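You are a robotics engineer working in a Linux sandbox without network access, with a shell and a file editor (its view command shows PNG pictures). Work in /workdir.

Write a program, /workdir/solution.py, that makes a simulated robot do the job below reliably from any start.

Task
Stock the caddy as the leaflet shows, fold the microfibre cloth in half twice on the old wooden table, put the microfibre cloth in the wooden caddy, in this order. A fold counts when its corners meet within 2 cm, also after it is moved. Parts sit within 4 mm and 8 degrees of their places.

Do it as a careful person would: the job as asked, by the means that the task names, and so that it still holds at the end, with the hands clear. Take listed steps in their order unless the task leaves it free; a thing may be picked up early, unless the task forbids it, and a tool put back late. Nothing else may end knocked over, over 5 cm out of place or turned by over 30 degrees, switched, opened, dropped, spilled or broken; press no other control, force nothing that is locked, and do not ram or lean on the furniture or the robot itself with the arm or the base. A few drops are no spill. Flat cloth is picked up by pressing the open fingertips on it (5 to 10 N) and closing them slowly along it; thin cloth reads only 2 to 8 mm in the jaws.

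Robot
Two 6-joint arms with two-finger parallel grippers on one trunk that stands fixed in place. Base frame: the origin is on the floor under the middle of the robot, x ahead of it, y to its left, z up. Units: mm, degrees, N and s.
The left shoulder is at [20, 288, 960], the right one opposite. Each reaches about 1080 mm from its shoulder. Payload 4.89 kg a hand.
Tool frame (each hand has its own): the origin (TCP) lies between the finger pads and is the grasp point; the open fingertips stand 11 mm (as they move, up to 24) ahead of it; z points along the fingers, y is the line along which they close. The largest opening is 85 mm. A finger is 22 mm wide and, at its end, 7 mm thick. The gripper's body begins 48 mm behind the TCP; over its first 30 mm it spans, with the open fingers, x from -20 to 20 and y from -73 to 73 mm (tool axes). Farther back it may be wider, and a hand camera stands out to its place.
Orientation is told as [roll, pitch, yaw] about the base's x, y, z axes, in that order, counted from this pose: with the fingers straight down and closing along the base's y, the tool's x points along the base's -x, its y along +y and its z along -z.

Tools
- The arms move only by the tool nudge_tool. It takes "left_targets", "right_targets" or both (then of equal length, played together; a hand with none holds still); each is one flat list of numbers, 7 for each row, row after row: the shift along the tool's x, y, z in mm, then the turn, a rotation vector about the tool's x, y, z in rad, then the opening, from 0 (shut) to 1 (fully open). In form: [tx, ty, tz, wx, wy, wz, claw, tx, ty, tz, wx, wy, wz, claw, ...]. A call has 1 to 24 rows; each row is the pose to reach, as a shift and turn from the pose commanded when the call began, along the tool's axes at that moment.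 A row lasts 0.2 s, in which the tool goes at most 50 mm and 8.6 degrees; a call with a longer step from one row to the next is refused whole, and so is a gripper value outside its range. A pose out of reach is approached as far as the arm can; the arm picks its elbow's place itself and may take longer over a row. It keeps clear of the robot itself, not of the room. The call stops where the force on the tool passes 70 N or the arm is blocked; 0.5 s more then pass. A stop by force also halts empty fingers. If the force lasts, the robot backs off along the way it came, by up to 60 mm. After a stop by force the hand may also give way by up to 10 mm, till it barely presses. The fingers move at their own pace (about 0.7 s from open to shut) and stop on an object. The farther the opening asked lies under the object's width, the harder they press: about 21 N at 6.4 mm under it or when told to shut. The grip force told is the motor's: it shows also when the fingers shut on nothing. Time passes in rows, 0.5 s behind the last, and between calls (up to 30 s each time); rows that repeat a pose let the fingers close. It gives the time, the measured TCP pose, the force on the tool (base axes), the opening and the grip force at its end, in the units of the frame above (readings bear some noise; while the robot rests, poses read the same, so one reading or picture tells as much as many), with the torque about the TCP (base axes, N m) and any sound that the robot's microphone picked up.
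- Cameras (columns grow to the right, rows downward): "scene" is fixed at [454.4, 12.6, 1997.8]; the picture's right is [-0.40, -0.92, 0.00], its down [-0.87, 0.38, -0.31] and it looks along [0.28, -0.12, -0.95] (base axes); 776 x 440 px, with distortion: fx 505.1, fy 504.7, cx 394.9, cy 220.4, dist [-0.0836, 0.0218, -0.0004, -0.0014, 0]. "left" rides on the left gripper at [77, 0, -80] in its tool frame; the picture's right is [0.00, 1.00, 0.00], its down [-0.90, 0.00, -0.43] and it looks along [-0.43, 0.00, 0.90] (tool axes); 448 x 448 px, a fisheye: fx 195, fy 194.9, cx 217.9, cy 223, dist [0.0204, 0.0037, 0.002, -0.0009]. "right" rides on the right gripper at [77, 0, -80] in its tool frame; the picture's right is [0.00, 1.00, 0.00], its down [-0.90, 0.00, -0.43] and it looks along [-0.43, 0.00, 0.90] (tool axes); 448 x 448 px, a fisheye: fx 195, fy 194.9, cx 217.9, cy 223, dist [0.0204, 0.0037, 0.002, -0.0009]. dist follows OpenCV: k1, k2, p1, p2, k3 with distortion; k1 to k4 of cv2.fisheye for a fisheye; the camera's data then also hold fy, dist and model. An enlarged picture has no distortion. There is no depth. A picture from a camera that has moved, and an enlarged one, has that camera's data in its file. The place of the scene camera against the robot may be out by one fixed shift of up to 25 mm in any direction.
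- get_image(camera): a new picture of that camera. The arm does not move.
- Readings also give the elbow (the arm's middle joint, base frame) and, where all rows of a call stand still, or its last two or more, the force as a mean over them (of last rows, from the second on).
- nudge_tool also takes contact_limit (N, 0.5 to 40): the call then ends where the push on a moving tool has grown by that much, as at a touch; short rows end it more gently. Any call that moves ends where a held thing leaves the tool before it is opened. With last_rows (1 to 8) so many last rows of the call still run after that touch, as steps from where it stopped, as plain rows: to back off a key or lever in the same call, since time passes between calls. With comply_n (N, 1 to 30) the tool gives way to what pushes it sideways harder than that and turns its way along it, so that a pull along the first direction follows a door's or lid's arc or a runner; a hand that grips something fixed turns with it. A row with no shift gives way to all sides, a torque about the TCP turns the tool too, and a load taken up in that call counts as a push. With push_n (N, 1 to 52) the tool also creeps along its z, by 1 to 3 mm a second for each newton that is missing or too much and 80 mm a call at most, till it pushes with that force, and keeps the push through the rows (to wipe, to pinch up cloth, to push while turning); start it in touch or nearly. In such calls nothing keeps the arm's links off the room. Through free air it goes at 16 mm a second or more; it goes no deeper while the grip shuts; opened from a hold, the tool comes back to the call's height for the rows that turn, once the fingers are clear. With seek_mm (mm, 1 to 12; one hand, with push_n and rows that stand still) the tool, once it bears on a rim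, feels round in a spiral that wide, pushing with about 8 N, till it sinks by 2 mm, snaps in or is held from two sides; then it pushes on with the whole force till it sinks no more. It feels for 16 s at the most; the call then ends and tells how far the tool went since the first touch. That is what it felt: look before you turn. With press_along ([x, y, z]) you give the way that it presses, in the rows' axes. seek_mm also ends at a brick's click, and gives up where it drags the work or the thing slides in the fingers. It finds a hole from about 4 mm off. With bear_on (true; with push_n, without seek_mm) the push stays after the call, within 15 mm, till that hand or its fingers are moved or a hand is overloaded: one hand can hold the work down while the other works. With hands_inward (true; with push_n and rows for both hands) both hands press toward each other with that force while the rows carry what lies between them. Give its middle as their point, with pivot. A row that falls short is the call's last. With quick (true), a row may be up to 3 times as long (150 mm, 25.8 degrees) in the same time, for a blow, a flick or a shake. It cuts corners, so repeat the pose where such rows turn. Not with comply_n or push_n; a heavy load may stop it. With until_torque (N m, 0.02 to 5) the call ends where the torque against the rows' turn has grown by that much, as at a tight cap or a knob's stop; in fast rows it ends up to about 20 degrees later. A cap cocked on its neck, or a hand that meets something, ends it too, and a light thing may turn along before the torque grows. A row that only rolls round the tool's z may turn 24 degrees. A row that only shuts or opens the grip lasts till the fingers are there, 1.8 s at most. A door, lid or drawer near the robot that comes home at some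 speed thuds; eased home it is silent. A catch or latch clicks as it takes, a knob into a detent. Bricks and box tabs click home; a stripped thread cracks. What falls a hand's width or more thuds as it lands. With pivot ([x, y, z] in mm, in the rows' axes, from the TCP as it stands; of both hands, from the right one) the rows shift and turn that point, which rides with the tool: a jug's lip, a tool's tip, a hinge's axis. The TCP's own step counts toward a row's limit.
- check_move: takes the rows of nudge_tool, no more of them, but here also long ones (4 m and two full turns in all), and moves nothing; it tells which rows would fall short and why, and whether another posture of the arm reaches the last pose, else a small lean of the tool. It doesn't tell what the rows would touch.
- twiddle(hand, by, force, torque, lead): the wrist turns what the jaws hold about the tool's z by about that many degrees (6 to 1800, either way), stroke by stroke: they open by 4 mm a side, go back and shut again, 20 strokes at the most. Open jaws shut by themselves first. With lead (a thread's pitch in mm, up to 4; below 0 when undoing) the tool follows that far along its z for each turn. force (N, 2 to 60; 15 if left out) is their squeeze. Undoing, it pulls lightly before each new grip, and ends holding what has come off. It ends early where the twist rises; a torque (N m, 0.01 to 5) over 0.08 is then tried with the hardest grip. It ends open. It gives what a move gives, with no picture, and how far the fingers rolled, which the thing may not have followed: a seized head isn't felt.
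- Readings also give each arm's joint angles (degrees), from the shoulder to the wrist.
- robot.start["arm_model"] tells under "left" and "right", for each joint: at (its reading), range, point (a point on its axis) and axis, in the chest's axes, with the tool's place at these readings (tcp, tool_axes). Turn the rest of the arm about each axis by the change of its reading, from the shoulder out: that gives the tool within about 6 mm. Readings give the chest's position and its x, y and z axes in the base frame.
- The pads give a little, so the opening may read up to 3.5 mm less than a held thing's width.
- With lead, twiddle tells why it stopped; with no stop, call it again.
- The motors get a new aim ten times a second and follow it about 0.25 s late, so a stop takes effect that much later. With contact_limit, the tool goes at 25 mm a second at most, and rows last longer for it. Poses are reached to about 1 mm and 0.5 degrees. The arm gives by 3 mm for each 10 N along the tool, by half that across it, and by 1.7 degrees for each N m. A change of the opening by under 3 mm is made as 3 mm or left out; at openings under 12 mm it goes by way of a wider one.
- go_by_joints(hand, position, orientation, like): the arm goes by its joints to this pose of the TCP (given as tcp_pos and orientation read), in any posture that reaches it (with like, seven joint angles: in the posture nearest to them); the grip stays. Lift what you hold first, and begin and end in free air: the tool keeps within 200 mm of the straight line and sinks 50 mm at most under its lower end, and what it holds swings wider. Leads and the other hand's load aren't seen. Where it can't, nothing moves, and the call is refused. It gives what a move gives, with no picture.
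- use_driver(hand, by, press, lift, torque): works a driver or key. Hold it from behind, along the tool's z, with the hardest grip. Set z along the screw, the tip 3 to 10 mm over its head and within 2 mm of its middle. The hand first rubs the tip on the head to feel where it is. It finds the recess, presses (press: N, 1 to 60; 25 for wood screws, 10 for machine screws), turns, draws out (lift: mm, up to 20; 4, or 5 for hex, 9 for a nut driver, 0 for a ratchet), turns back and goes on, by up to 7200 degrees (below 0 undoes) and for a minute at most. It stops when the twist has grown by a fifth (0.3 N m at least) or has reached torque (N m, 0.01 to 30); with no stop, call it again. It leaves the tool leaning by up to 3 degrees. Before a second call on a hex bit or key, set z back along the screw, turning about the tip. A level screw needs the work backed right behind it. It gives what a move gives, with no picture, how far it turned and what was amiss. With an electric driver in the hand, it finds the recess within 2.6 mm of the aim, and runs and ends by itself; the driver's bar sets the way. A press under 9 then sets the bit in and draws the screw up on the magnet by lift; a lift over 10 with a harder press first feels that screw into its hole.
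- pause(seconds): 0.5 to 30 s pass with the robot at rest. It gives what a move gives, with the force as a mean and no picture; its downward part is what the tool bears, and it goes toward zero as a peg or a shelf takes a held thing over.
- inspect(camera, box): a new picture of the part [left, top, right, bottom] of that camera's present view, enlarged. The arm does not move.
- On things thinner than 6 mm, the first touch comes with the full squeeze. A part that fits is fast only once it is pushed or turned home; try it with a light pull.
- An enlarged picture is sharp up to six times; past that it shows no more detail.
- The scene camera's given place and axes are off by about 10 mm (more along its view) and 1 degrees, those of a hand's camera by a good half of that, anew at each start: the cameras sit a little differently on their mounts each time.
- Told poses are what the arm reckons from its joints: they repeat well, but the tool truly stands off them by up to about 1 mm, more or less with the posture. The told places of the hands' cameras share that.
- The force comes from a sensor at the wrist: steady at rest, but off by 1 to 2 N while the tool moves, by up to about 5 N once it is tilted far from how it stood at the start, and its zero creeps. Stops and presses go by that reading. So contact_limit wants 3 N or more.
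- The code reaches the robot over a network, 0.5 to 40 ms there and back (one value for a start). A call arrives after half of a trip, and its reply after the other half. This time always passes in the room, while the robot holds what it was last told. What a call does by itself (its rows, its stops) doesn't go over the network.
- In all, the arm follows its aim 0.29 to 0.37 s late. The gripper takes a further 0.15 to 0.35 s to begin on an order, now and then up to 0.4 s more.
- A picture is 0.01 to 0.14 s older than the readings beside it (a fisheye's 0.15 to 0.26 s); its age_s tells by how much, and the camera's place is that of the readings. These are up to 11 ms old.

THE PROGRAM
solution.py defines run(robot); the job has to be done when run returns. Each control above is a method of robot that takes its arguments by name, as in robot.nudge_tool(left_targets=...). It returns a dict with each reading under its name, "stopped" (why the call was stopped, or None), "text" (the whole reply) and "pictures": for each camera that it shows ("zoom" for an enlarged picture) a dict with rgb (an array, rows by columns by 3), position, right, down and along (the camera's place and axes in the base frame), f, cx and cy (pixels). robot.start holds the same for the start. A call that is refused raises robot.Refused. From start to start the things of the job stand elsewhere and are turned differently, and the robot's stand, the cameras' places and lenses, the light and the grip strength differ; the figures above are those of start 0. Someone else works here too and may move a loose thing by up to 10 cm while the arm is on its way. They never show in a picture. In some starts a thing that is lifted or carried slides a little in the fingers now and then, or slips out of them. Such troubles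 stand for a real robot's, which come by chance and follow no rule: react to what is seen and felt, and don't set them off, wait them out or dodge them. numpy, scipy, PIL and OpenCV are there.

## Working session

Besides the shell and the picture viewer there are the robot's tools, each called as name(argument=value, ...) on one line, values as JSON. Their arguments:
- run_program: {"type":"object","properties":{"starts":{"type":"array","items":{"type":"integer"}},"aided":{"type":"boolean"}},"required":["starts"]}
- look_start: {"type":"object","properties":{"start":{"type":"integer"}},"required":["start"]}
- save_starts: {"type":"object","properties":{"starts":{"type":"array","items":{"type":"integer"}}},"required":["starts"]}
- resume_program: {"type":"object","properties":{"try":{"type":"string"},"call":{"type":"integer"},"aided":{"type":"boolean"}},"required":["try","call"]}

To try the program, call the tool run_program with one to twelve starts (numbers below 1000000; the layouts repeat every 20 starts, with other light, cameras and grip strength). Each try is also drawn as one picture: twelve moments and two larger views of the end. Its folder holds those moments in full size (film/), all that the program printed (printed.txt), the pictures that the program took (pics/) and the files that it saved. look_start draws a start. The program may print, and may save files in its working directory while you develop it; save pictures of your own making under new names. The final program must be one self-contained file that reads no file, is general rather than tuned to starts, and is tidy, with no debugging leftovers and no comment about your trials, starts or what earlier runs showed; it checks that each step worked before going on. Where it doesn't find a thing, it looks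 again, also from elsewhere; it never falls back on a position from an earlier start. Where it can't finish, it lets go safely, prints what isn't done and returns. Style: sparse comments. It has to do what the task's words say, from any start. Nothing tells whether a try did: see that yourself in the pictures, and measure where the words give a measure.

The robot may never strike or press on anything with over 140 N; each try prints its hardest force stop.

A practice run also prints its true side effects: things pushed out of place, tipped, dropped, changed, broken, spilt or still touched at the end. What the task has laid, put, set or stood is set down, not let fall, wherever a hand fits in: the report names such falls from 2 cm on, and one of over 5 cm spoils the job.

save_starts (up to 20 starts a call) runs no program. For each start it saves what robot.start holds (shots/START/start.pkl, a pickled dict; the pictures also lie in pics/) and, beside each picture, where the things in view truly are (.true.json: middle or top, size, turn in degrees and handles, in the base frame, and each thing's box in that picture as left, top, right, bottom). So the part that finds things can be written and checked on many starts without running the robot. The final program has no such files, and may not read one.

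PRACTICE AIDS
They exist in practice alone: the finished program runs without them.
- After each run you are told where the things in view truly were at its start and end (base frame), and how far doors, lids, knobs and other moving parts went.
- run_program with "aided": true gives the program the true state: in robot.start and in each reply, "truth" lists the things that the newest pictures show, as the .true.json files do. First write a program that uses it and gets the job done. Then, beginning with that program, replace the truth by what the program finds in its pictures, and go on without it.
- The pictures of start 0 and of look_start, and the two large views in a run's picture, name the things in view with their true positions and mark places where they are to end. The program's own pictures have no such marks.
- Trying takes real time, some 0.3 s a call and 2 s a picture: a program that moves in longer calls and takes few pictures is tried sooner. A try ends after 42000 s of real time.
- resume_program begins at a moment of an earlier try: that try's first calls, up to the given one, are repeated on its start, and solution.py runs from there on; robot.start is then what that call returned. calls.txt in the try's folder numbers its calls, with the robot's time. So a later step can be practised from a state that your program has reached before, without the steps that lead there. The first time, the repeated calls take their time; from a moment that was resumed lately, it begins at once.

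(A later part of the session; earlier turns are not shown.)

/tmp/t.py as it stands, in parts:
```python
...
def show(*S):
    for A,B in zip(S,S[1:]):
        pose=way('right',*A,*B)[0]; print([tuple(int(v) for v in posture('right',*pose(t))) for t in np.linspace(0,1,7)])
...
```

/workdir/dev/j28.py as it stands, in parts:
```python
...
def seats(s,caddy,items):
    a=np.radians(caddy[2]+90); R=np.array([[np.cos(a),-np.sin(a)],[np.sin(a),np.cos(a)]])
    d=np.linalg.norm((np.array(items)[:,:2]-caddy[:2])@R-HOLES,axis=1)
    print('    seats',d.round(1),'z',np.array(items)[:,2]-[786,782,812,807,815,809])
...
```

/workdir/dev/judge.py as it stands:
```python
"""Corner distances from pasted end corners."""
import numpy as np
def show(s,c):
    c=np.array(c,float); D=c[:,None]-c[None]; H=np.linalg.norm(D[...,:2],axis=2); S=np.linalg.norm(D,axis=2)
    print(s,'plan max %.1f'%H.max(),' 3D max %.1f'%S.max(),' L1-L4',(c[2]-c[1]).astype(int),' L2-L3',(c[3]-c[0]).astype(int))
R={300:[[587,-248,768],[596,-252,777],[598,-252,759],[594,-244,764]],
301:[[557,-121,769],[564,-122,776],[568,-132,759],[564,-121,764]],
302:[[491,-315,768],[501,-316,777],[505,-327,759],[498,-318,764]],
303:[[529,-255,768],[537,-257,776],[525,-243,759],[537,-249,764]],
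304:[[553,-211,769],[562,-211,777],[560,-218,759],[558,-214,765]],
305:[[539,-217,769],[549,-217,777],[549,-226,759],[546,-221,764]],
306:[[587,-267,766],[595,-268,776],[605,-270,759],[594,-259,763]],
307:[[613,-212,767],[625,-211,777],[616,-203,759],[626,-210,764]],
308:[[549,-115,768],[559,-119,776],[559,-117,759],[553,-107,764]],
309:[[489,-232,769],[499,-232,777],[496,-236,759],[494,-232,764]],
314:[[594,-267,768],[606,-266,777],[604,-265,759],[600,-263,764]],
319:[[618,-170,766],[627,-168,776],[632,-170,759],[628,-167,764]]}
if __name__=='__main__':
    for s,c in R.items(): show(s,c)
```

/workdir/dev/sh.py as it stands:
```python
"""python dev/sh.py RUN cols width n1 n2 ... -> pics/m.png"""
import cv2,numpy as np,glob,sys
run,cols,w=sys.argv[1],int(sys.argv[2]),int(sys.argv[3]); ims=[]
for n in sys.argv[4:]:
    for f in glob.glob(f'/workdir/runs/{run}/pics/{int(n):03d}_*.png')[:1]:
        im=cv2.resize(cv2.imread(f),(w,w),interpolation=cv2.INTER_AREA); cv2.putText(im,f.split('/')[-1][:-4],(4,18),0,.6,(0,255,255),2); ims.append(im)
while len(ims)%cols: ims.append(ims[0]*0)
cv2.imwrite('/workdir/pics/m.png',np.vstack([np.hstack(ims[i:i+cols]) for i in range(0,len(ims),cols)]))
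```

run_program(starts=[421,425,426,427,430,432,433,434,435,436,437,439])

```text
start 421: the program ran to its end; ended at 422 s after 200 calls; force stops 0; side effects: none; picture: runs/053_start421/film.png
truly, at the start (base frame, mm): wooden caddy middle [698.0, -45.0, 765.0], turned -90.0 degrees; orange screw jar middle [534.0, -260.0, 780.0], turned -48.0 degrees; green grease tub middle [734.0, -195.0, 776.0], turned 138.0 degrees; blue cleaner can middle [920.0, -193.0, 806.0], turned 117.0 degrees; yellow oil bottle middle [842.0, -247.0, 801.0], turned -49.0 degrees; small black torch middle [916.0, -115.0, 809.0], turned 91.0 degrees; red round brush middle [605.0, -225.0, 803.0], turned -70.0 degrees; microfibre cloth middle [760.0, 253.0, 753.0], its own corners [[575.0, 400.0, 754.0], [613.0, 79.0, 753.0], [934.0, 111.0, 754.0], [896.0, 432.0, 753.0]], 100% lying open; old wooden table top [890.0, 300.0, 750.0], turned -90.0 degrees; wooden caddy top [643.0, -45.0, 756.0], turned -90.0 degrees
truly, at the end (base frame, mm): wooden caddy middle [698.0, -45.0, 765.0], turned -90.0 degrees; orange screw jar middle [819.0, -103.0, 786.0], turned -49.0 degrees; green grease tub middle [821.0, 12.0, 782.0], turned 138.0 degrees; blue cleaner can middle [774.0, -45.0, 812.0], turned 132.0 degrees; yellow oil bottle middle [767.0, -122.0, 807.0], turned -87.0 degrees; small black torch middle [835.0, -45.0, 815.0], turned 76.0 degrees; red round brush middle [767.0, 30.0, 809.0], turned -130.0 degrees; microfibre cloth middle [653.0, -39.0, 768.0], its own corners [[567.0, -124.0, 767.0], [579.0, -121.0, 776.0], [580.0, -116.0, 759.0], [575.0, -115.0, 764.0]], 27% lying open; old wooden table top [890.0, 300.0, 750.0], turned -90.0 degrees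; wooden caddy top [644.0, -45.0, 756.0], turned -90.0 degrees; vice jaw middle [490.0, 780.0, 820.0], slid to 0.0 (shut 0.0, open 80.0); vice screw bar middle [415.0, 780.0, 796.0], turned to 0.0 degrees (shut 0.0, open 200.0)
truly, parts that move: vice jaw slides from 0 (shut) to 80 (open) mm: 0 at the start, 0 to 0 on the way, 0 at the end; vice screw bar turns from 0 (shut) to 200 (open) degrees: 0 at the start, 0 to 0 on the way, 0 at the end
Done: the caddy is stocked, and the cloth lies in it, folded twice.

start 425: the program ran to its end; ended at 431 s after 205 calls; force stops 0; side effects: none; picture: runs/053_start425/film.png
truly, at the start (base frame, mm): wooden caddy middle [678.0, -143.0, 765.0], turned -90.0 degrees; orange screw jar middle [522.0, -328.0, 780.0], turned 2.0 degrees; green grease tub middle [644.0, -310.0, 776.0], turned -93.0 degrees; blue cleaner can middle [912.0, -334.0, 806.0], turned 153.0 degrees; yellow oil bottle middle [834.0, -379.0, 801.0], turned -28.0 degrees; small black torch middle [756.0, -325.0, 809.0], turned -168.0 degrees; red round brush middle [729.0, -376.0, 803.0], turned -82.0 degrees; microfibre cloth middle [680.0, 223.0, 753.0], its own corners [[509.0, 386.0, 754.0], [518.0, 63.0, 753.0], [841.0, 66.0, 754.0], [832.0, 389.0, 753.0]], 100% lying open; old wooden table top [840.0, 200.0, 750.0], turned -90.0 degrees; wooden caddy top [624.0, -143.0, 756.0], turned -90.0 degrees
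truly, at the end (base frame, mm): wooden caddy middle [678.0, -143.0, 765.0], turned -90.0 degrees; orange screw jar middle [799.0, -200.0, 786.0], turned 2.0 degrees; green grease tub middle [801.0, -84.0, 782.0], turned -93.0 degrees; blue cleaner can middle [755.0, -142.0, 812.0], turned 145.0 degrees; yellow oil bottle middle [747.0, -218.0, 807.0], turned 2.0 degrees; small black torch middle [816.0, -142.0, 815.0], turned -169.0 degrees; red round brush middle [747.0, -66.0, 809.0], turned -157.0 degrees; microfibre cloth middle [625.0, -136.0, 768.0], its own corners [[539.0, -215.0, 768.0], [551.0, -218.0, 777.0], [550.0, -216.0, 759.0], [547.0, -211.0, 764.0]], 27% lying open; old wooden table top [840.0, 200.0, 750.0], turned -90.0 degrees; wooden caddy top [624.0, -143.0, 756.0], turned -90.0 degrees; vice jaw middle [440.0, 680.0, 820.0], slid to 0.0 (shut 0.0, open 80.0); vice screw bar middle [365.0, 680.0, 796.0], turned to 0.0 degrees (shut 0.0, open 200.0); tumbler middle [750.0, 550.0, 796.0], turned -90.0 degrees
truly, parts that move: vice jaw slides from 0 (shut) to 80 (open) mm: 0 at the start, 0 to 0 on the way, 0 at the end; vice screw bar turns from 0 (shut) to 200 (open) degrees: 0 at the start, 0 to 0 on the way, 0 at the end
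Done: the caddy is stocked, and the cloth lies in it, folded twice.

start 426: the program ran to its end; ended at 429 s after 207 calls; force stops 0; side effects: none; picture: runs/053_start426/film.png
truly, at the start (base frame, mm): wooden caddy middle [722.0, -184.0, 765.0], turned -87.0 degrees; orange screw jar middle [534.0, -348.0, 780.0], turned 60.0 degrees; green grease tub middle [743.0, -342.0, 776.0], turned -72.0 degrees; blue cleaner can middle [561.0, -428.0, 806.0], turned -101.0 degrees; yellow oil bottle middle [938.0, -328.0, 801.0], turned 58.0 degrees; small black torch middle [796.0, -415.0, 809.0], turned -5.0 degrees; red round brush middle [677.0, -394.0, 803.0], turned -95.0 degrees; microfibre cloth middle [721.0, 116.0, 753.0], its own corners [[570.0, 298.0, 754.0], [543.0, -24.0, 753.0], [863.0, -59.0, 754.0], [892.0, 264.0, 753.0]], 100% lying open; old wooden table top [890.0, 150.0, 750.0], turned -90.0 degrees; wooden caddy top [668.0, -186.0, 756.0], turned -87.0 degrees
truly, at the end (base frame, mm): wooden caddy middle [722.0, -184.0, 765.0], turned -87.0 degrees; orange screw jar middle [844.0, -236.0, 786.0], turned 57.0 degrees; green grease tub middle [841.0, -120.0, 782.0], turned -72.0 degrees; blue cleaner can middle [798.0, -180.0, 812.0], turned -101.0 degrees; yellow oil bottle middle [794.0, -256.0, 807.0], turned 102.0 degrees; small black torch middle [859.0, -176.0, 815.0], turned -5.0 degrees; red round brush middle [787.0, -106.0, 809.0], turned -169.0 degrees; microfibre cloth middle [671.0, -178.0, 768.0], its own corners [[585.0, -259.0, 767.0], [595.0, -258.0, 777.0], [597.0, -257.0, 759.0], [590.0, -252.0, 763.0]], 27% lying open; old wooden table top [890.0, 150.0, 750.0], turned -90.0 degrees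; wooden caddy top [668.0, -186.0, 756.0], turned -87.0 degrees; vice jaw middle [490.0, 630.0, 820.0], slid to 0.0 (shut 0.0, open 80.0); vice screw bar middle [415.0, 630.0, 796.0], turned to 0.0 degrees (shut 0.0, open 200.0); leaflet middle [1054.0, -37.0, 883.0], turned -92.0 degrees
truly, parts that move: vice jaw slides from 0 (shut) to 80 (open) mm: 0 at the start, 0 to 0 on the way, 0 at the end; vice screw bar turns from 0 (shut) to 200 (open) degrees: 0 at the start, 0 to 0 on the way, 0 at the end
Done: the caddy is stocked, and the cloth lies in it, folded twice.

start 427: the program ran to its end; ended at 448 s after 207 calls; force stops 0; side effects: none; picture: runs/053_start427/film.png
truly, at the start (base frame, mm): wooden caddy middle [748.0, -131.0, 765.0], turned -89.0 degrees; orange screw jar middle [688.0, -296.0, 780.0], turned 10.0 degrees; green grease tub middle [828.0, -351.0, 776.0], turned 2.0 degrees; blue cleaner can middle [762.0, -304.0, 806.0], turned -98.0 degrees; yellow oil bottle middle [910.0, -367.0, 801.0], turned -10.0 degrees; small black torch middle [855.0, -276.0, 809.0], turned -133.0 degrees; red round brush middle [769.0, -367.0, 803.0], turned -93.0 degrees; microfibre cloth middle [753.0, 187.0, 753.0], its own corners [[569.0, 336.0, 754.0], [604.0, 15.0, 753.0], [926.0, 43.0, 754.0], [891.0, 365.0, 753.0]], 100% lying open; old wooden table top [940.0, 200.0, 750.0], turned -90.0 degrees; wooden caddy top [694.0, -132.0, 756.0], turned -89.0 degrees
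truly, at the end (base frame, mm): wooden caddy middle [748.0, -131.0, 765.0], turned -89.0 degrees; orange screw jar middle [869.0, -187.0, 786.0], turned 25.0 degrees; green grease tub middle [869.0, -70.0, 782.0], turned 24.0 degrees; blue cleaner can middle [825.0, -129.0, 812.0], turned -83.0 degrees; yellow oil bottle middle [819.0, -206.0, 807.0], turned -18.0 degrees; small black torch middle [887.0, -126.0, 815.0], turned -117.0 degrees; red round brush middle [815.0, -53.0, 809.0], turned -160.0 degrees; microfibre cloth middle [692.0, -127.0, 768.0], its own corners [[606.0, -209.0, 766.0], [617.0, -212.0, 776.0], [624.0, -212.0, 759.0], [621.0, -205.0, 764.0]], 27% lying open; old wooden table top [940.0, 200.0, 750.0], turned -90.0 degrees; wooden caddy top [694.0, -132.0, 756.0], turned -89.0 degrees; vice jaw middle [540.0, 680.0, 820.0], slid to 0.0 (shut 0.0, open 80.0); vice screw bar middle [465.0, 680.0, 796.0], turned to 0.0 degrees (shut 0.0, open 200.0); leaflet middle [1087.0, -85.0, 883.0], turned -97.0 degrees
truly, parts that move: vice jaw slides from 0 (shut) to 80 (open) mm: 0 at the start, 0 to 0 on the way, 0 at the end; vice screw bar turns from 0 (shut) to 200 (open) degrees: 0 at the start, 0 to 0 on the way, 0 at the end
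Done: the caddy is stocked, and the cloth lies in it, folded twice.

start 430: the program ran to its end; ended at 437 s after 204 calls; force stops 0; side effects: none; picture: runs/053_start430/film.png
truly, at the start (base frame, mm): wooden caddy middle [647.0, -142.0, 765.0], turned -94.0 degrees; orange screw jar middle [500.0, -357.0, 780.0], turned 4.0 degrees; green grease tub middle [593.0, -309.0, 776.0], turned -87.0 degrees; blue cleaner can middle [942.0, -284.0, 806.0], turned -117.0 degrees; yellow oil bottle middle [750.0, -327.0, 801.0], turned -107.0 degrees; small black torch middle [821.0, -343.0, 809.0], turned 50.0 degrees; red round brush middle [695.0, -335.0, 803.0], turned -109.0 degrees; microfibre cloth middle [701.0, 159.0, 753.0], its own corners [[510.0, 299.0, 754.0], [561.0, -20.0, 753.0], [880.0, 24.0, 754.0], [831.0, 343.0, 753.0]], 100% lying open; old wooden table top [840.0, 200.0, 750.0], turned -90.0 degrees; wooden caddy top [593.0, -138.0, 756.0], turned -94.0 degrees
truly, at the end (base frame, mm): wooden caddy middle [647.0, -141.0, 765.0], turned -94.0 degrees; orange screw jar middle [763.0, -206.0, 786.0], turned 3.0 degrees; green grease tub middle [773.0, -90.0, 782.0], turned -88.0 degrees; blue cleaner can middle [722.0, -146.0, 812.0], turned -117.0 degrees; yellow oil bottle middle [711.0, -221.0, 807.0], turned -78.0 degrees; small black torch middle [784.0, -149.0, 815.0], turned 50.0 degrees; red round brush middle [721.0, -70.0, 809.0], turned 172.0 degrees; microfibre cloth middle [598.0, -129.0, 768.0], its own corners [[503.0, -198.0, 767.0], [514.0, -203.0, 776.0], [518.0, -202.0, 759.0], [511.0, -192.0, 763.0]], 27% lying open; old wooden table top [840.0, 200.0, 750.0], turned -90.0 degrees; wooden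 caddy top [593.0, -138.0, 756.0], turned -94.0 degrees; vice jaw middle [440.0, 680.0, 820.0], slid to 0.0 (shut 0.0, open 80.0); vice screw bar middle [365.0, 680.0, 796.0], turned to 0.0 degrees (shut 0.0, open 200.0); tumbler middle [750.0, 550.0, 796.0], turned -90.0 degrees
truly, parts that move: vice jaw slides from 0 (shut) to 80 (open) mm: 0 at the start, 0 to 0 on the way, 0 at the end; vice screw bar turns from 0 (shut) to 200 (open) degrees: 0 at the start, 0 to 0 on the way, 0 at the end
Done: the caddy is stocked, and the cloth lies in it, folded twice.

start 432: the program ran to its end; ended at 430 s after 201 calls; force stops 0; side effects: none; picture: runs/053_start432/film.png
truly, at the start (base frame, mm): wooden caddy middle [648.0, -145.0, 765.0], turned -90.0 degrees; orange screw jar middle [537.0, -318.0, 780.0], turned -95.0 degrees; green grease tub middle [591.0, -390.0, 776.0], turned 84.0 degrees; blue cleaner can middle [769.0, -321.0, 806.0], turned -95.0 degrees; yellow oil bottle middle [852.0, -385.0, 801.0], turned 54.0 degrees; small black torch middle [916.0, -261.0, 809.0], turned 33.0 degrees; red round brush middle [648.0, -358.0, 803.0], turned -96.0 degrees; microfibre cloth middle [662.0, 219.0, 753.0], its own corners [[458.0, 340.0, 754.0], [541.0, 27.0, 753.0], [854.0, 103.0, 754.0], [772.0, 416.0, 753.0]], 100% lying open; old wooden table top [840.0, 200.0, 750.0], turned -90.0 degrees; wooden caddy top [594.0, -145.0, 756.0], turned -90.0 degrees
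truly, at the end (base frame, mm): wooden caddy middle [648.0, -145.0, 765.0], turned -90.0 degrees; orange screw jar middle [767.0, -202.0, 786.0], turned -93.0 degrees; green grease tub middle [770.0, -86.0, 782.0], turned 85.0 degrees; blue cleaner can middle [725.0, -145.0, 812.0], turned -101.0 degrees; yellow oil bottle middle [717.0, -220.0, 807.0], turned 93.0 degrees; small black torch middle [785.0, -144.0, 815.0], turned 26.0 degrees; red round brush middle [717.0, -68.0, 809.0], turned -173.0 degrees; microfibre cloth middle [597.0, -140.0, 768.0], its own corners [[515.0, -222.0, 768.0], [527.0, -225.0, 777.0], [524.0, -218.0, 759.0], [520.0, -219.0, 764.0]], 27% lying open; old wooden table top [840.0, 200.0, 750.0], turned -90.0 degrees; wooden caddy top [593.0, -145.0, 756.0], turned -90.0 degrees; vice jaw middle [440.0, 680.0, 820.0], slid to 0.0 (shut 0.0, open 80.0); vice screw bar middle [365.0, 680.0, 796.0], turned to 0.0 degrees (shut 0.0, open 200.0); leaflet middle [995.0, 37.0, 883.0], turned -85.0 degrees; tumbler middle [750.0, 550.0, 796.0], turned -90.0 degrees
truly, parts that move: vice jaw slides from 0 (shut) to 80 (open) mm: 0 at the start, 0 to 0 on the way, 0 at the end; vice screw bar turns from 0 (shut) to 200 (open) degrees: 0 at the start, 0 to 0 on the way, 0 at the end
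Done: the caddy is stocked, and the cloth lies in it, folded twice.

start 433: the program ran to its end; ended at 429 s after 206 calls; force stops 0; side effects: none; picture: runs/053_start433/film.png
truly, at the start (base frame, mm): wooden caddy middle [654.0, -130.0, 765.0], turned -90.0 degrees; orange screw jar middle [509.0, -343.0, 780.0], turned 2.0 degrees; green grease tub middle [760.0, -347.0, 776.0], turned 58.0 degrees; blue cleaner can middle [664.0, -294.0, 806.0], turned 161.0 degrees; yellow oil bottle middle [577.0, -340.0, 801.0], turned -41.0 degrees; small black torch middle [908.0, -299.0, 809.0], turned -162.0 degrees; red round brush middle [679.0, -383.0, 803.0], turned -102.0 degrees; microfibre cloth middle [670.0, 184.0, 753.0], its own corners [[496.0, 345.0, 754.0], [510.0, 22.0, 753.0], [833.0, 29.0, 754.0], [819.0, 352.0, 753.0]], 100% lying open; old wooden table top [840.0, 200.0, 750.0], turned -90.0 degrees; wooden caddy top [600.0, -130.0, 756.0], turned -90.0 degrees
truly, at the end (base frame, mm): wooden caddy middle [653.0, -129.0, 765.0], turned -90.0 degrees; orange screw jar middle [773.0, -185.0, 786.0], turned 1.0 degrees; green grease tub middle [774.0, -71.0, 782.0], turned 58.0 degrees; blue cleaner can middle [729.0, -129.0, 812.0], turned 176.0 degrees; yellow oil bottle middle [722.0, -204.0, 807.0], turned -79.0 degrees; small black torch middle [790.0, -127.0, 815.0], turned -162.0 degrees; red round brush middle [721.0, -51.0, 809.0], turned -178.0 degrees; microfibre cloth middle [600.0, -123.0, 768.0], its own corners [[520.0, -209.0, 767.0], [531.0, -214.0, 776.0], [533.0, -207.0, 759.0], [527.0, -199.0, 764.0]], 27% lying open; old wooden table top [840.0, 200.0, 750.0], turned -90.0 degrees; wooden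 caddy top [599.0, -129.0, 756.0], turned -90.0 degrees; vice jaw middle [440.0, 680.0, 820.0], slid to 0.0 (shut 0.0, open 80.0); vice screw bar middle [365.0, 680.0, 796.0], turned to 0.0 degrees (shut 0.0, open 200.0); tumbler middle [750.0, 550.0, 796.0], turned -90.0 degrees
truly, parts that move: vice jaw slides from 0 (shut) to 80 (open) mm: 0 at the start, 0 to 0 on the way, 0 at the end; vice screw bar turns from 0 (shut) to 200 (open) degrees: 0 at the start, 0 to 0 on the way, 0 at the end
Done: the caddy is stocked, and the cloth lies in it, folded twice.

start 434: the program ran to its end; ended at 424 s after 206 calls; force stops 0; side effects: none; picture: runs/053_start434/film.png
truly, at the start (base frame, mm): wooden caddy middle [731.0, -183.0, 765.0], turned -88.0 degrees; orange screw jar middle [677.0, -357.0, 780.0], turned 96.0 degrees; green grease tub middle [588.0, -339.0, 776.0], turned -100.0 degrees; blue cleaner can middle [584.0, -440.0, 806.0], turned -61.0 degrees; yellow oil bottle middle [835.0, -401.0, 801.0], turned -178.0 degrees; small black torch middle [1026.0, -310.0, 809.0], turned 103.0 degrees; red round brush middle [744.0, -370.0, 803.0], turned -79.0 degrees; microfibre cloth middle [796.0, 116.0, 753.0], its own corners [[600.0, 249.0, 754.0], [663.0, -68.0, 753.0], [981.0, -12.0, 754.0], [918.0, 305.0, 753.0]], 100% lying open; old wooden table top [940.0, 150.0, 750.0], turned -90.0 degrees; wooden caddy top [677.0, -185.0, 756.0], turned -88.0 degrees
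truly, at the end (base frame, mm): wooden caddy middle [730.0, -182.0, 765.0], turned -88.0 degrees; orange screw jar middle [852.0, -234.0, 786.0], turned 96.0 degrees; green grease tub middle [849.0, -119.0, 782.0], turned -101.0 degrees; blue cleaner can middle [806.0, -179.0, 812.0], turned -68.0 degrees; yellow oil bottle middle [801.0, -255.0, 807.0], turned -178.0 degrees; small black torch middle [869.0, -177.0, 815.0], turned 178.0 degrees; red round brush middle [795.0, -103.0, 809.0], turned 138.0 degrees; microfibre cloth middle [677.0, -179.0, 768.0], its own corners [[594.0, -258.0, 769.0], [607.0, -262.0, 777.0], [601.0, -258.0, 759.0], [598.0, -257.0, 764.0]], 27% lying open; old wooden table top [940.0, 150.0, 750.0], turned -90.0 degrees; wooden caddy top [676.0, -184.0, 756.0], turned -88.0 degrees; vice jaw middle [540.0, 630.0, 820.0], slid to 0.0 (shut 0.0, open 80.0); vice screw bar middle [465.0, 630.0, 796.0], turned to 0.0 degrees (shut 0.0, open 200.0)
truly, parts that move: vice jaw slides from 0 (shut) to 80 (open) mm: 0 at the start, 0 to 0 on the way, 0 at the end; vice screw bar turns from 0 (shut) to 200 (open) degrees: 0 at the start, 0 to 0 on the way, 0 at the end
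Done: the caddy is stocked, and the cloth lies in it, folded twice.

start 435: the program ran to its end; ended at 429 s after 200 calls; force stops 0; side effects: none; picture: runs/053_start435/film.png
truly, at the start (base frame, mm): wooden caddy middle [641.0, -94.0, 765.0], turned -90.0 degrees; orange screw jar middle [717.0, -315.0, 780.0], turned -166.0 degrees; green grease tub middle [551.0, -256.0, 776.0], turned -145.0 degrees; blue cleaner can middle [724.0, -241.0, 806.0], turned -87.0 degrees; yellow oil bottle middle [836.0, -147.0, 801.0], turned -111.0 degrees; small black torch middle [908.0, -272.0, 809.0], turned 143.0 degrees; red round brush middle [641.0, -284.0, 803.0], turned -82.0 degrees; microfibre cloth middle [658.0, 258.0, 753.0], its own corners [[447.0, 364.0, 754.0], [550.0, 58.0, 753.0], [858.0, 155.0, 754.0], [755.0, 462.0, 753.0]], 100% lying open; old wooden table top [840.0, 250.0, 750.0], turned -90.0 degrees; wooden caddy top [587.0, -94.0, 756.0], turned -90.0 degrees
truly, at the end (base frame, mm): wooden caddy middle [641.0, -94.0, 765.0], turned -90.0 degrees; orange screw jar middle [763.0, -152.0, 786.0], turned -143.0 degrees; green grease tub middle [764.0, -35.0, 782.0], turned -151.0 degrees; blue cleaner can middle [718.0, -94.0, 812.0], turned -87.0 degrees; yellow oil bottle middle [710.0, -169.0, 807.0], turned 137.0 degrees; small black torch middle [779.0, -93.0, 815.0], turned 141.0 degrees; red round brush middle [710.0, -17.0, 809.0], turned -158.0 degrees; microfibre cloth middle [587.0, -86.0, 768.0], its own corners [[501.0, -165.0, 767.0], [511.0, -166.0, 776.0], [515.0, -167.0, 759.0], [505.0, -157.0, 763.0]], 27% lying open; old wooden table top [840.0, 250.0, 750.0], turned -90.0 degrees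; wooden caddy top [587.0, -94.0, 756.0], turned -90.0 degrees; vice jaw middle [440.0, 730.0, 820.0], slid to 0.0 (shut 0.0, open 80.0); vice screw bar middle [365.0, 730.0, 796.0], turned to 0.0 degrees (shut 0.0, open 200.0)
truly, parts that move: vice jaw slides from 0 (shut) to 80 (open) mm: 0 at the start, 0 to 0 on the way, 0 at the end; vice screw bar turns from 0 (shut) to 200 (open) degrees: 0 at the start, 0 to 0 on the way, 0 at the end
Done: the caddy is stocked, and the cloth lies in it, folded twice.

start 436: the program ran to its end; ended at 430 s after 208 calls; force stops 0; side effects: none; picture: runs/053_start436/film.png
truly, at the start (base frame, mm): wooden caddy middle [661.0, -150.0, 765.0], turned -94.0 degrees; orange screw jar middle [580.0, -357.0, 780.0], turned 7.0 degrees; green grease tub middle [903.0, -285.0, 776.0], turned -139.0 degrees; blue cleaner can middle [691.0, -309.0, 806.0], turned -76.0 degrees; yellow oil bottle middle [719.0, -370.0, 801.0], turned 156.0 degrees; small black torch middle [779.0, -333.0, 809.0], turned 11.0 degrees; red round brush middle [584.0, -294.0, 803.0], turned -80.0 degrees; microfibre cloth middle [663.0, 172.0, 753.0], its own corners [[496.0, 340.0, 754.0], [497.0, 16.0, 753.0], [820.0, 11.0, 754.0], [819.0, 334.0, 753.0]], 100% lying open; old wooden table top [840.0, 200.0, 750.0], turned -90.0 degrees; wooden caddy top [607.0, -146.0, 756.0], turned -94.0 degrees
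truly, at the end (base frame, mm): wooden caddy middle [661.0, -150.0, 765.0], turned -94.0 degrees; orange screw jar middle [777.0, -217.0, 786.0], turned 6.0 degrees; green grease tub middle [787.0, -102.0, 782.0], turned -139.0 degrees; blue cleaner can middle [737.0, -156.0, 812.0], turned -69.0 degrees; yellow oil bottle middle [724.0, -232.0, 807.0], turned 118.0 degrees; small black torch middle [798.0, -159.0, 815.0], turned 12.0 degrees; red round brush middle [735.0, -80.0, 809.0], turned -154.0 degrees; microfibre cloth middle [616.0, -141.0, 768.0], its own corners [[524.0, -218.0, 764.0], [536.0, -216.0, 776.0], [542.0, -214.0, 759.0], [535.0, -215.0, 763.0]], 26% lying open; old wooden table top [840.0, 200.0, 750.0], turned -90.0 degrees; wooden caddy top [607.0, -146.0, 756.0], turned -94.0 degrees; vice jaw middle [440.0, 680.0, 820.0], slid to 0.0 (shut 0.0, open 80.0); vice screw bar middle [365.0, 680.0, 796.0], turned to 0.0 degrees (shut 0.0, open 200.0); tumbler middle [750.0, 550.0, 796.0], turned -90.0 degrees
truly, parts that move: vice jaw slides from 0 (shut) to 80 (open) mm: 0 at the start, 0 to 0 on the way, 0 at the end; vice screw bar turns from 0 (shut) to 200 (open) degrees: 0 at the start, 0 to 0 on the way, 0 at the end
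Done: the caddy is stocked, and the cloth lies in it, folded twice.

start 437: the program ran to its end; ended at 444 s after 208 calls; force stops 0; side effects: none; picture: runs/053_start437/film.png
truly, at the start (base frame, mm): wooden caddy middle [696.0, -102.0, 765.0], turned -90.0 degrees; orange screw jar middle [554.0, -321.0, 780.0], turned 178.0 degrees; green grease tub middle [634.0, -286.0, 776.0], turned -100.0 degrees; blue cleaner can middle [1018.0, -168.0, 806.0], turned 13.0 degrees; yellow oil bottle middle [787.0, -295.0, 801.0], turned 60.0 degrees; small black torch middle [860.0, -284.0, 809.0], turned -162.0 degrees; red round brush middle [735.0, -269.0, 803.0], turned -85.0 degrees; microfibre cloth middle [752.0, 223.0, 753.0], its own corners [[584.0, 390.0, 754.0], [587.0, 66.0, 753.0], [910.0, 63.0, 753.0], [907.0, 386.0, 753.0]], 100% lying open; old wooden table top [890.0, 250.0, 750.0], turned -90.0 degrees; wooden caddy top [641.0, -102.0, 756.0], turned -90.0 degrees; leaflet middle [1023.0, 98.0, 883.0], turned -93.0 degrees
truly, at the end (base frame, mm): wooden caddy middle [696.0, -102.0, 765.0], turned -90.0 degrees; orange screw jar middle [815.0, -161.0, 786.0], turned 177.0 degrees; green grease tub middle [818.0, -45.0, 782.0], turned -101.0 degrees; blue cleaner can middle [772.0, -103.0, 812.0], turned 29.0 degrees; yellow oil bottle middle [764.0, -179.0, 807.0], turned 90.0 degrees; small black torch middle [833.0, -102.0, 815.0], turned -162.0 degrees; red round brush middle [765.0, -27.0, 809.0], turned -160.0 degrees; microfibre cloth middle [652.0, -81.0, 769.0], its own corners [[569.0, -163.0, 769.0], [582.0, -162.0, 777.0], [575.0, -156.0, 759.0], [571.0, -161.0, 764.0]], 27% lying open; old wooden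 table top [890.0, 250.0, 750.0], turned -90.0 degrees; wooden caddy top [641.0, -102.0, 756.0], turned -90.0 degrees; vice jaw middle [490.0, 730.0, 820.0], slid to 0.0 (shut 0.0, open 80.0); vice screw bar middle [415.0, 730.0, 796.0], turned to 0.0 degrees (shut 0.0, open 200.0); leaflet middle [1023.0, 98.0, 883.0], turned -93.0 degrees
truly, parts that move: vice jaw slides from 0 (shut) to 80 (open) mm: 0 at the start, 0 to 0 on the way, 0 at the end; vice screw bar turns from 0 (shut) to 200 (open) degrees: 0 at the start, 0 to 0 on the way, 0 at the end
Done: the caddy is stocked, and the cloth lies in it, folded twice.

start 439: the program ran to its end; ended at 460 s after 217 calls; force stops 0; side effects: none; picture: runs/053_start439/film.png
truly, at the start (base frame, mm): wooden caddy middle [762.0, -96.0, 765.0], turned -91.0 degrees; orange screw jar middle [629.0, -278.0, 780.0], turned -50.0 degrees; green grease tub middle [830.0, -306.0, 776.0], turned -79.0 degrees; blue cleaner can middle [987.0, -277.0, 806.0], turned 95.0 degrees; yellow oil bottle middle [896.0, -319.0, 801.0], turned -89.0 degrees; small black torch middle [913.0, -247.0, 809.0], turned -14.0 degrees; red round brush middle [756.0, -322.0, 803.0], turned -90.0 degrees; microfibre cloth middle [772.0, 272.0, 753.0], its own corners [[642.0, 469.0, 754.0], [579.0, 152.0, 753.0], [895.0, 83.0, 754.0], [958.0, 400.0, 753.0]], 100% lying open; old wooden table top [940.0, 250.0, 750.0], turned -90.0 degrees; wooden caddy top [707.0, -95.0, 756.0], turned -91.0 degrees
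truly, at the end (base frame, mm): wooden caddy middle [762.0, -96.0, 765.0], turned -91.0 degrees; orange screw jar middle [881.0, -157.0, 786.0], turned -57.0 degrees; green grease tub middle [885.0, -41.0, 782.0], turned -79.0 degrees; blue cleaner can middle [838.0, -97.0, 812.0], turned 100.0 degrees; yellow oil bottle middle [829.0, -175.0, 807.0], turned -173.0 degrees; small black torch middle [899.0, -99.0, 815.0], turned -22.0 degrees; red round brush middle [832.0, -21.0, 809.0], turned -166.0 degrees; microfibre cloth middle [705.0, -91.0, 768.0], its own corners [[617.0, -169.0, 767.0], [627.0, -169.0, 777.0], [632.0, -170.0, 759.0], [623.0, -163.0, 763.0]], 27% lying open; old wooden table top [940.0, 250.0, 750.0], turned -90.0 degrees; wooden caddy top [707.0, -95.0, 756.0], turned -91.0 degrees; vice jaw middle [540.0, 730.0, 820.0], slid to 0.0 (shut 0.0, open 80.0); vice screw bar middle [465.0, 730.0, 796.0], turned to 0.0 degrees (shut 0.0, open 200.0); leaflet middle [1104.0, 36.0, 883.0], turned -76.0 degrees
truly, parts that move: vice jaw slides from 0 (shut) to 80 (open) mm: 0 at the start, 0 to 0 on the way, 0 at the end; vice screw bar turns from 0 (shut) to 200 (open) degrees: 0 at the start, 0 to 0 on the way, 0 at the end
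Done: the caddy is stocked, and the cloth lies in it, folded twice.
```

```bash
cd /workdir && cat > dev/j53.py <<'E'
import numpy as np
exec(open('/workdir/dev/j28.py').read().split("\nR={")[0])
R={421:([698,-45,-90],[[819,-103,786],[821,12,782],[774,-45,812],[767,-122,807],[835,-45,815],[767,30,809]],[[567,-124,767],[579,-121,776],[580,-116,759],[575,-115,764]]),
425:([678,-143,-90],[[799,-200,786],[801,-84,782],[755,-142,812],[747,-218,807],[816,-142,815],[747,-66,809]],[[539,-215,768],[551,-218,777],[550,-216,759],[547,-211,764]]),
426:([722,-184,-87],[[844,-236,786],[841,-120,782],[798,-180,812],[794,-256,807],[859,-176,815],[787,-106,809]],[[585,-259,767],[595,-258,777],[597,-257,759],[590,-252,763]]),
427:([748,-131,-89],[[869,-187,786],[869,-70,782],[825,-129,812],[819,-206,807],[887,-126,815],[815,-53,809]],[[606,-209,766],[617,-212,776],[624,-212,759],[621,-205,764]]),
430:([647,-141,-94],[[763,-206,786],[773,-90,782],[722,-146,812],[711,-221,807],[784,-149,815],[721,-70,809]],[[503,-198,767],[514,-203,776],[518,-202,759],[511,-192,763]]),
432:([648,-145,-90],[[767,-202,786],[770,-86,782],[725,-145,812],[717,-220,807],[785,-144,815],[717,-68,809]],[[515,-222,768],[527,-225,777],[524,-218,759],[520,-219,764]]),
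433:([653,-129,-90],[[773,-185,786],[774,-71,782],[729,-129,812],[722,-204,807],[790,-127,815],[721,-51,809]],[[520,-209,767],[531,-214,776],[533,-207,759],[527,-199,764]]),
434:([730,-182,-88],[[852,-234,786],[849,-119,782],[806,-179,812],[801,-255,807],[869,-177,815],[795,-103,809]],[[594,-258,769],[607,-262,777],[601,-258,759],[598,-257,764]]),
435:([641,-94,-90],[[763,-152,786],[764,-35,782],[718,-94,812],[710,-169,807],[779,-93,815],[710,-17,809]],[[501,-165,767],[511,-166,776],[515,-167,759],[505,-157,763]]),
436:([661,-150,-94],[[777,-217,786],[787,-102,782],[737,-156,812],[724,-232,807],[798,-159,815],[735,-80,809]],[[524,-218,764],[536,-216,776],[542,-214,759],[535,-215,763]]),
437:([696,-102,-90],[[815,-161,786],[818,-45,782],[772,-103,812],[764,-179,807],[833,-102,815],[765,-27,809]],[[569,-163,769],[582,-162,777],[575,-156,759],[571,-161,764]]),
439:([762,-96,-91],[[881,-157,786],[885,-41,782],[838,-97,812],[829,-175,807],[899,-99,815],[832,-21,809]],[[617,-169,767],[627,-169,777],[632,-170,759],[623,-163,763]])}
if __name__=='__main__':
    for s,(c,i,k) in R.items(): show(s,k); seats(s,np.array(c,float),i)
E
python dev/j53.py
```

```text
421 plan max 15.3  3D max 17.7  L1-L4 [  1   5 -17]  L2-L3 [ 8  9 -3]
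    seats [1.  1.4 0.  1.  1.4 1. ] z [0 0 0 0 0 0]
425 plan max 12.4  3D max 18.1  L1-L4 [ -1   2 -18]  L2-L3 [ 8  4 -4]
    seats [1.4 1.4 1.4 1.  0.  1. ] z [0 0 0 0 0 0]
426 plan max 12.2  3D max 18.1  L1-L4 [  2   1 -18]  L2-L3 [ 5  7 -4]
    seats [0.9 0.4 0.1 0.9 0.8 1.5] z [0 0 0 0 0 0]
427 plan max 18.2  3D max 19.5  L1-L4 [  7   0 -17]  L2-L3 [15  4 -2]
    seats [0.1 0.9 1.2 0.7 1.9 1. ] z [0 0 0 0 0 0]
430 plan max 15.5  3D max 17.5  L1-L4 [  4   1 -17]  L2-L3 [ 8  6 -4]
    seats [1.3 1.7 0.9 0.8 1.  0.1] z [0 0 0 0 0 0]
432 plan max 12.4  3D max 19.5  L1-L4 [ -3   7 -18]  L2-L3 [ 5  3 -4]
    seats [1.4 1.  1.  1.  1.  1. ] z [0 0 0 0 0 0]
433 plan max 15.5  3D max 19.6  L1-L4 [  2   7 -17]  L2-L3 [ 7 10 -3]
    seats [2.  1.  0.  1.  1.4 2.2] z [0 0 0 0 0 0]
434 plan max 13.6  3D max 19.4  L1-L4 [ -6   4 -18]  L2-L3 [ 4  1 -5]
    seats [1.8 1.2 0.4 0.8 1.4 1.5] z [0 0 0 0 0 0]
435 plan max 14.1  3D max 17.5  L1-L4 [  4  -1 -17]  L2-L3 [ 4  8 -4]
    seats [2.  1.4 1.  1.  0.  1. ] z [0 0 0 0 0 0]
436 plan max 18.4  3D max 19.1  L1-L4 [  6   2 -17]  L2-L3 [11  3 -1]
    seats [0.8 1.4 0.7 1.5 0.8 1. ] z [0 0 0 0 0 0]
437 plan max 13.0  3D max 20.2  L1-L4 [ -7   6 -18]  L2-L3 [ 2  2 -5]
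    seats [1.4 1.  1.  1.4 1.4 1. ] z [0 0 0 0 0 0]
439 plan max 15.0  3D max 18.7  L1-L4 [  5  -1 -18]  L2-L3 [ 6  6 -4]
    seats [0.9 0.9 0.3 1.9 1.9 0.4] z [0 0 0 0 0 0]
```

View /workdir/runs/053_start437/film.png

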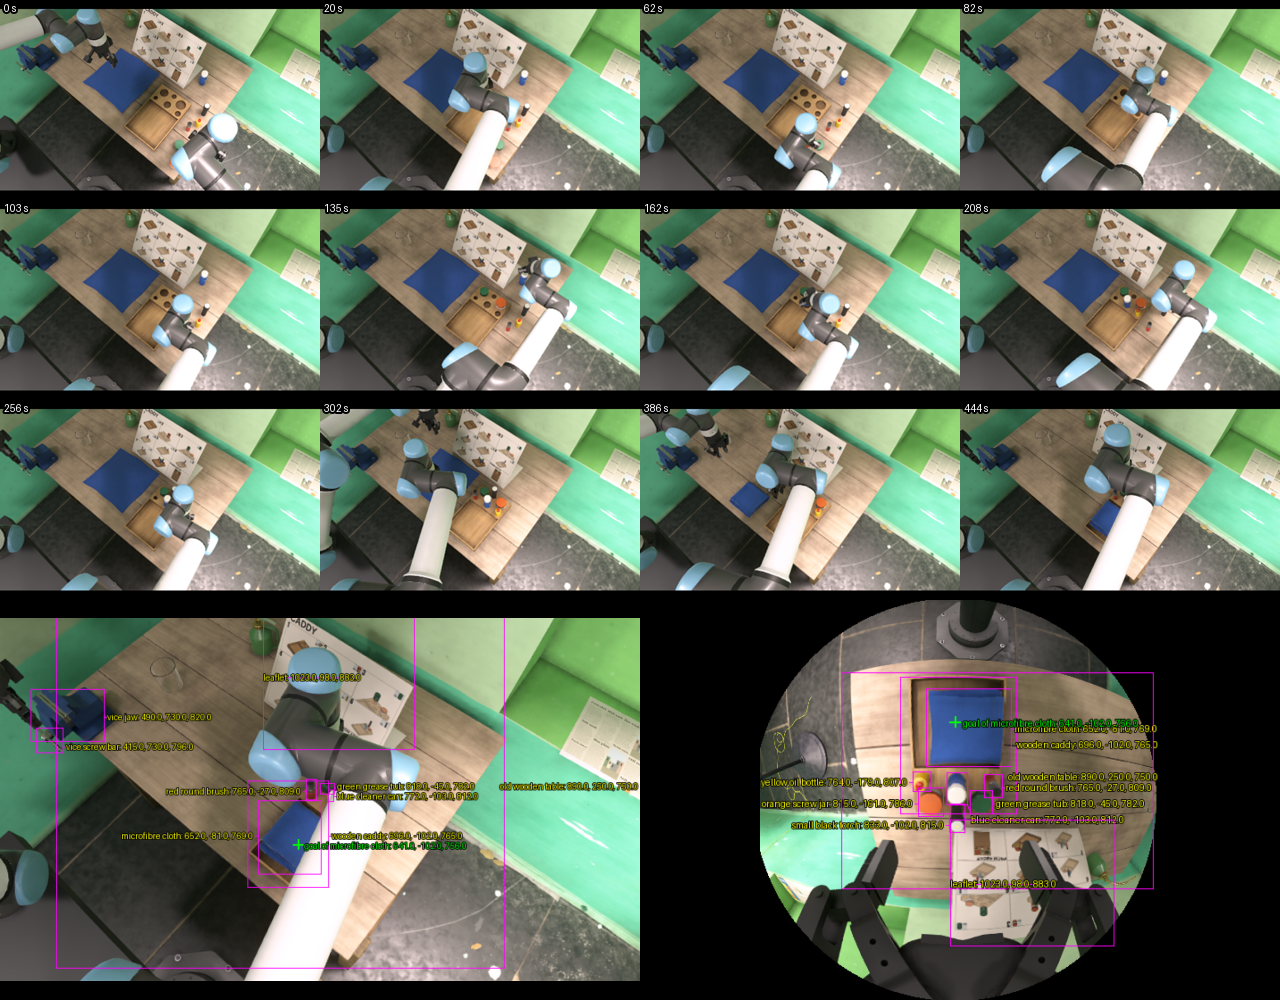

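```bash
cd /workdir && ls runs/053_start437/pics | grep png | tail -14 | tr '\n' ' '; N=$(ls runs/053_start437/pics | grep png | tail -12 | cut -c1-3 | tr '\n' ' '); python dev/sh.py 053_start437 4 400 $N
```

```text
171_right.png 173_right.png 179_right.png 193_right.png 198_right.png 204_zoom.png 216_right.png 221_right.png 227_zoom.png 229_right.png 232_right.png 234_right.png 237_right.png 244_right.png 
```

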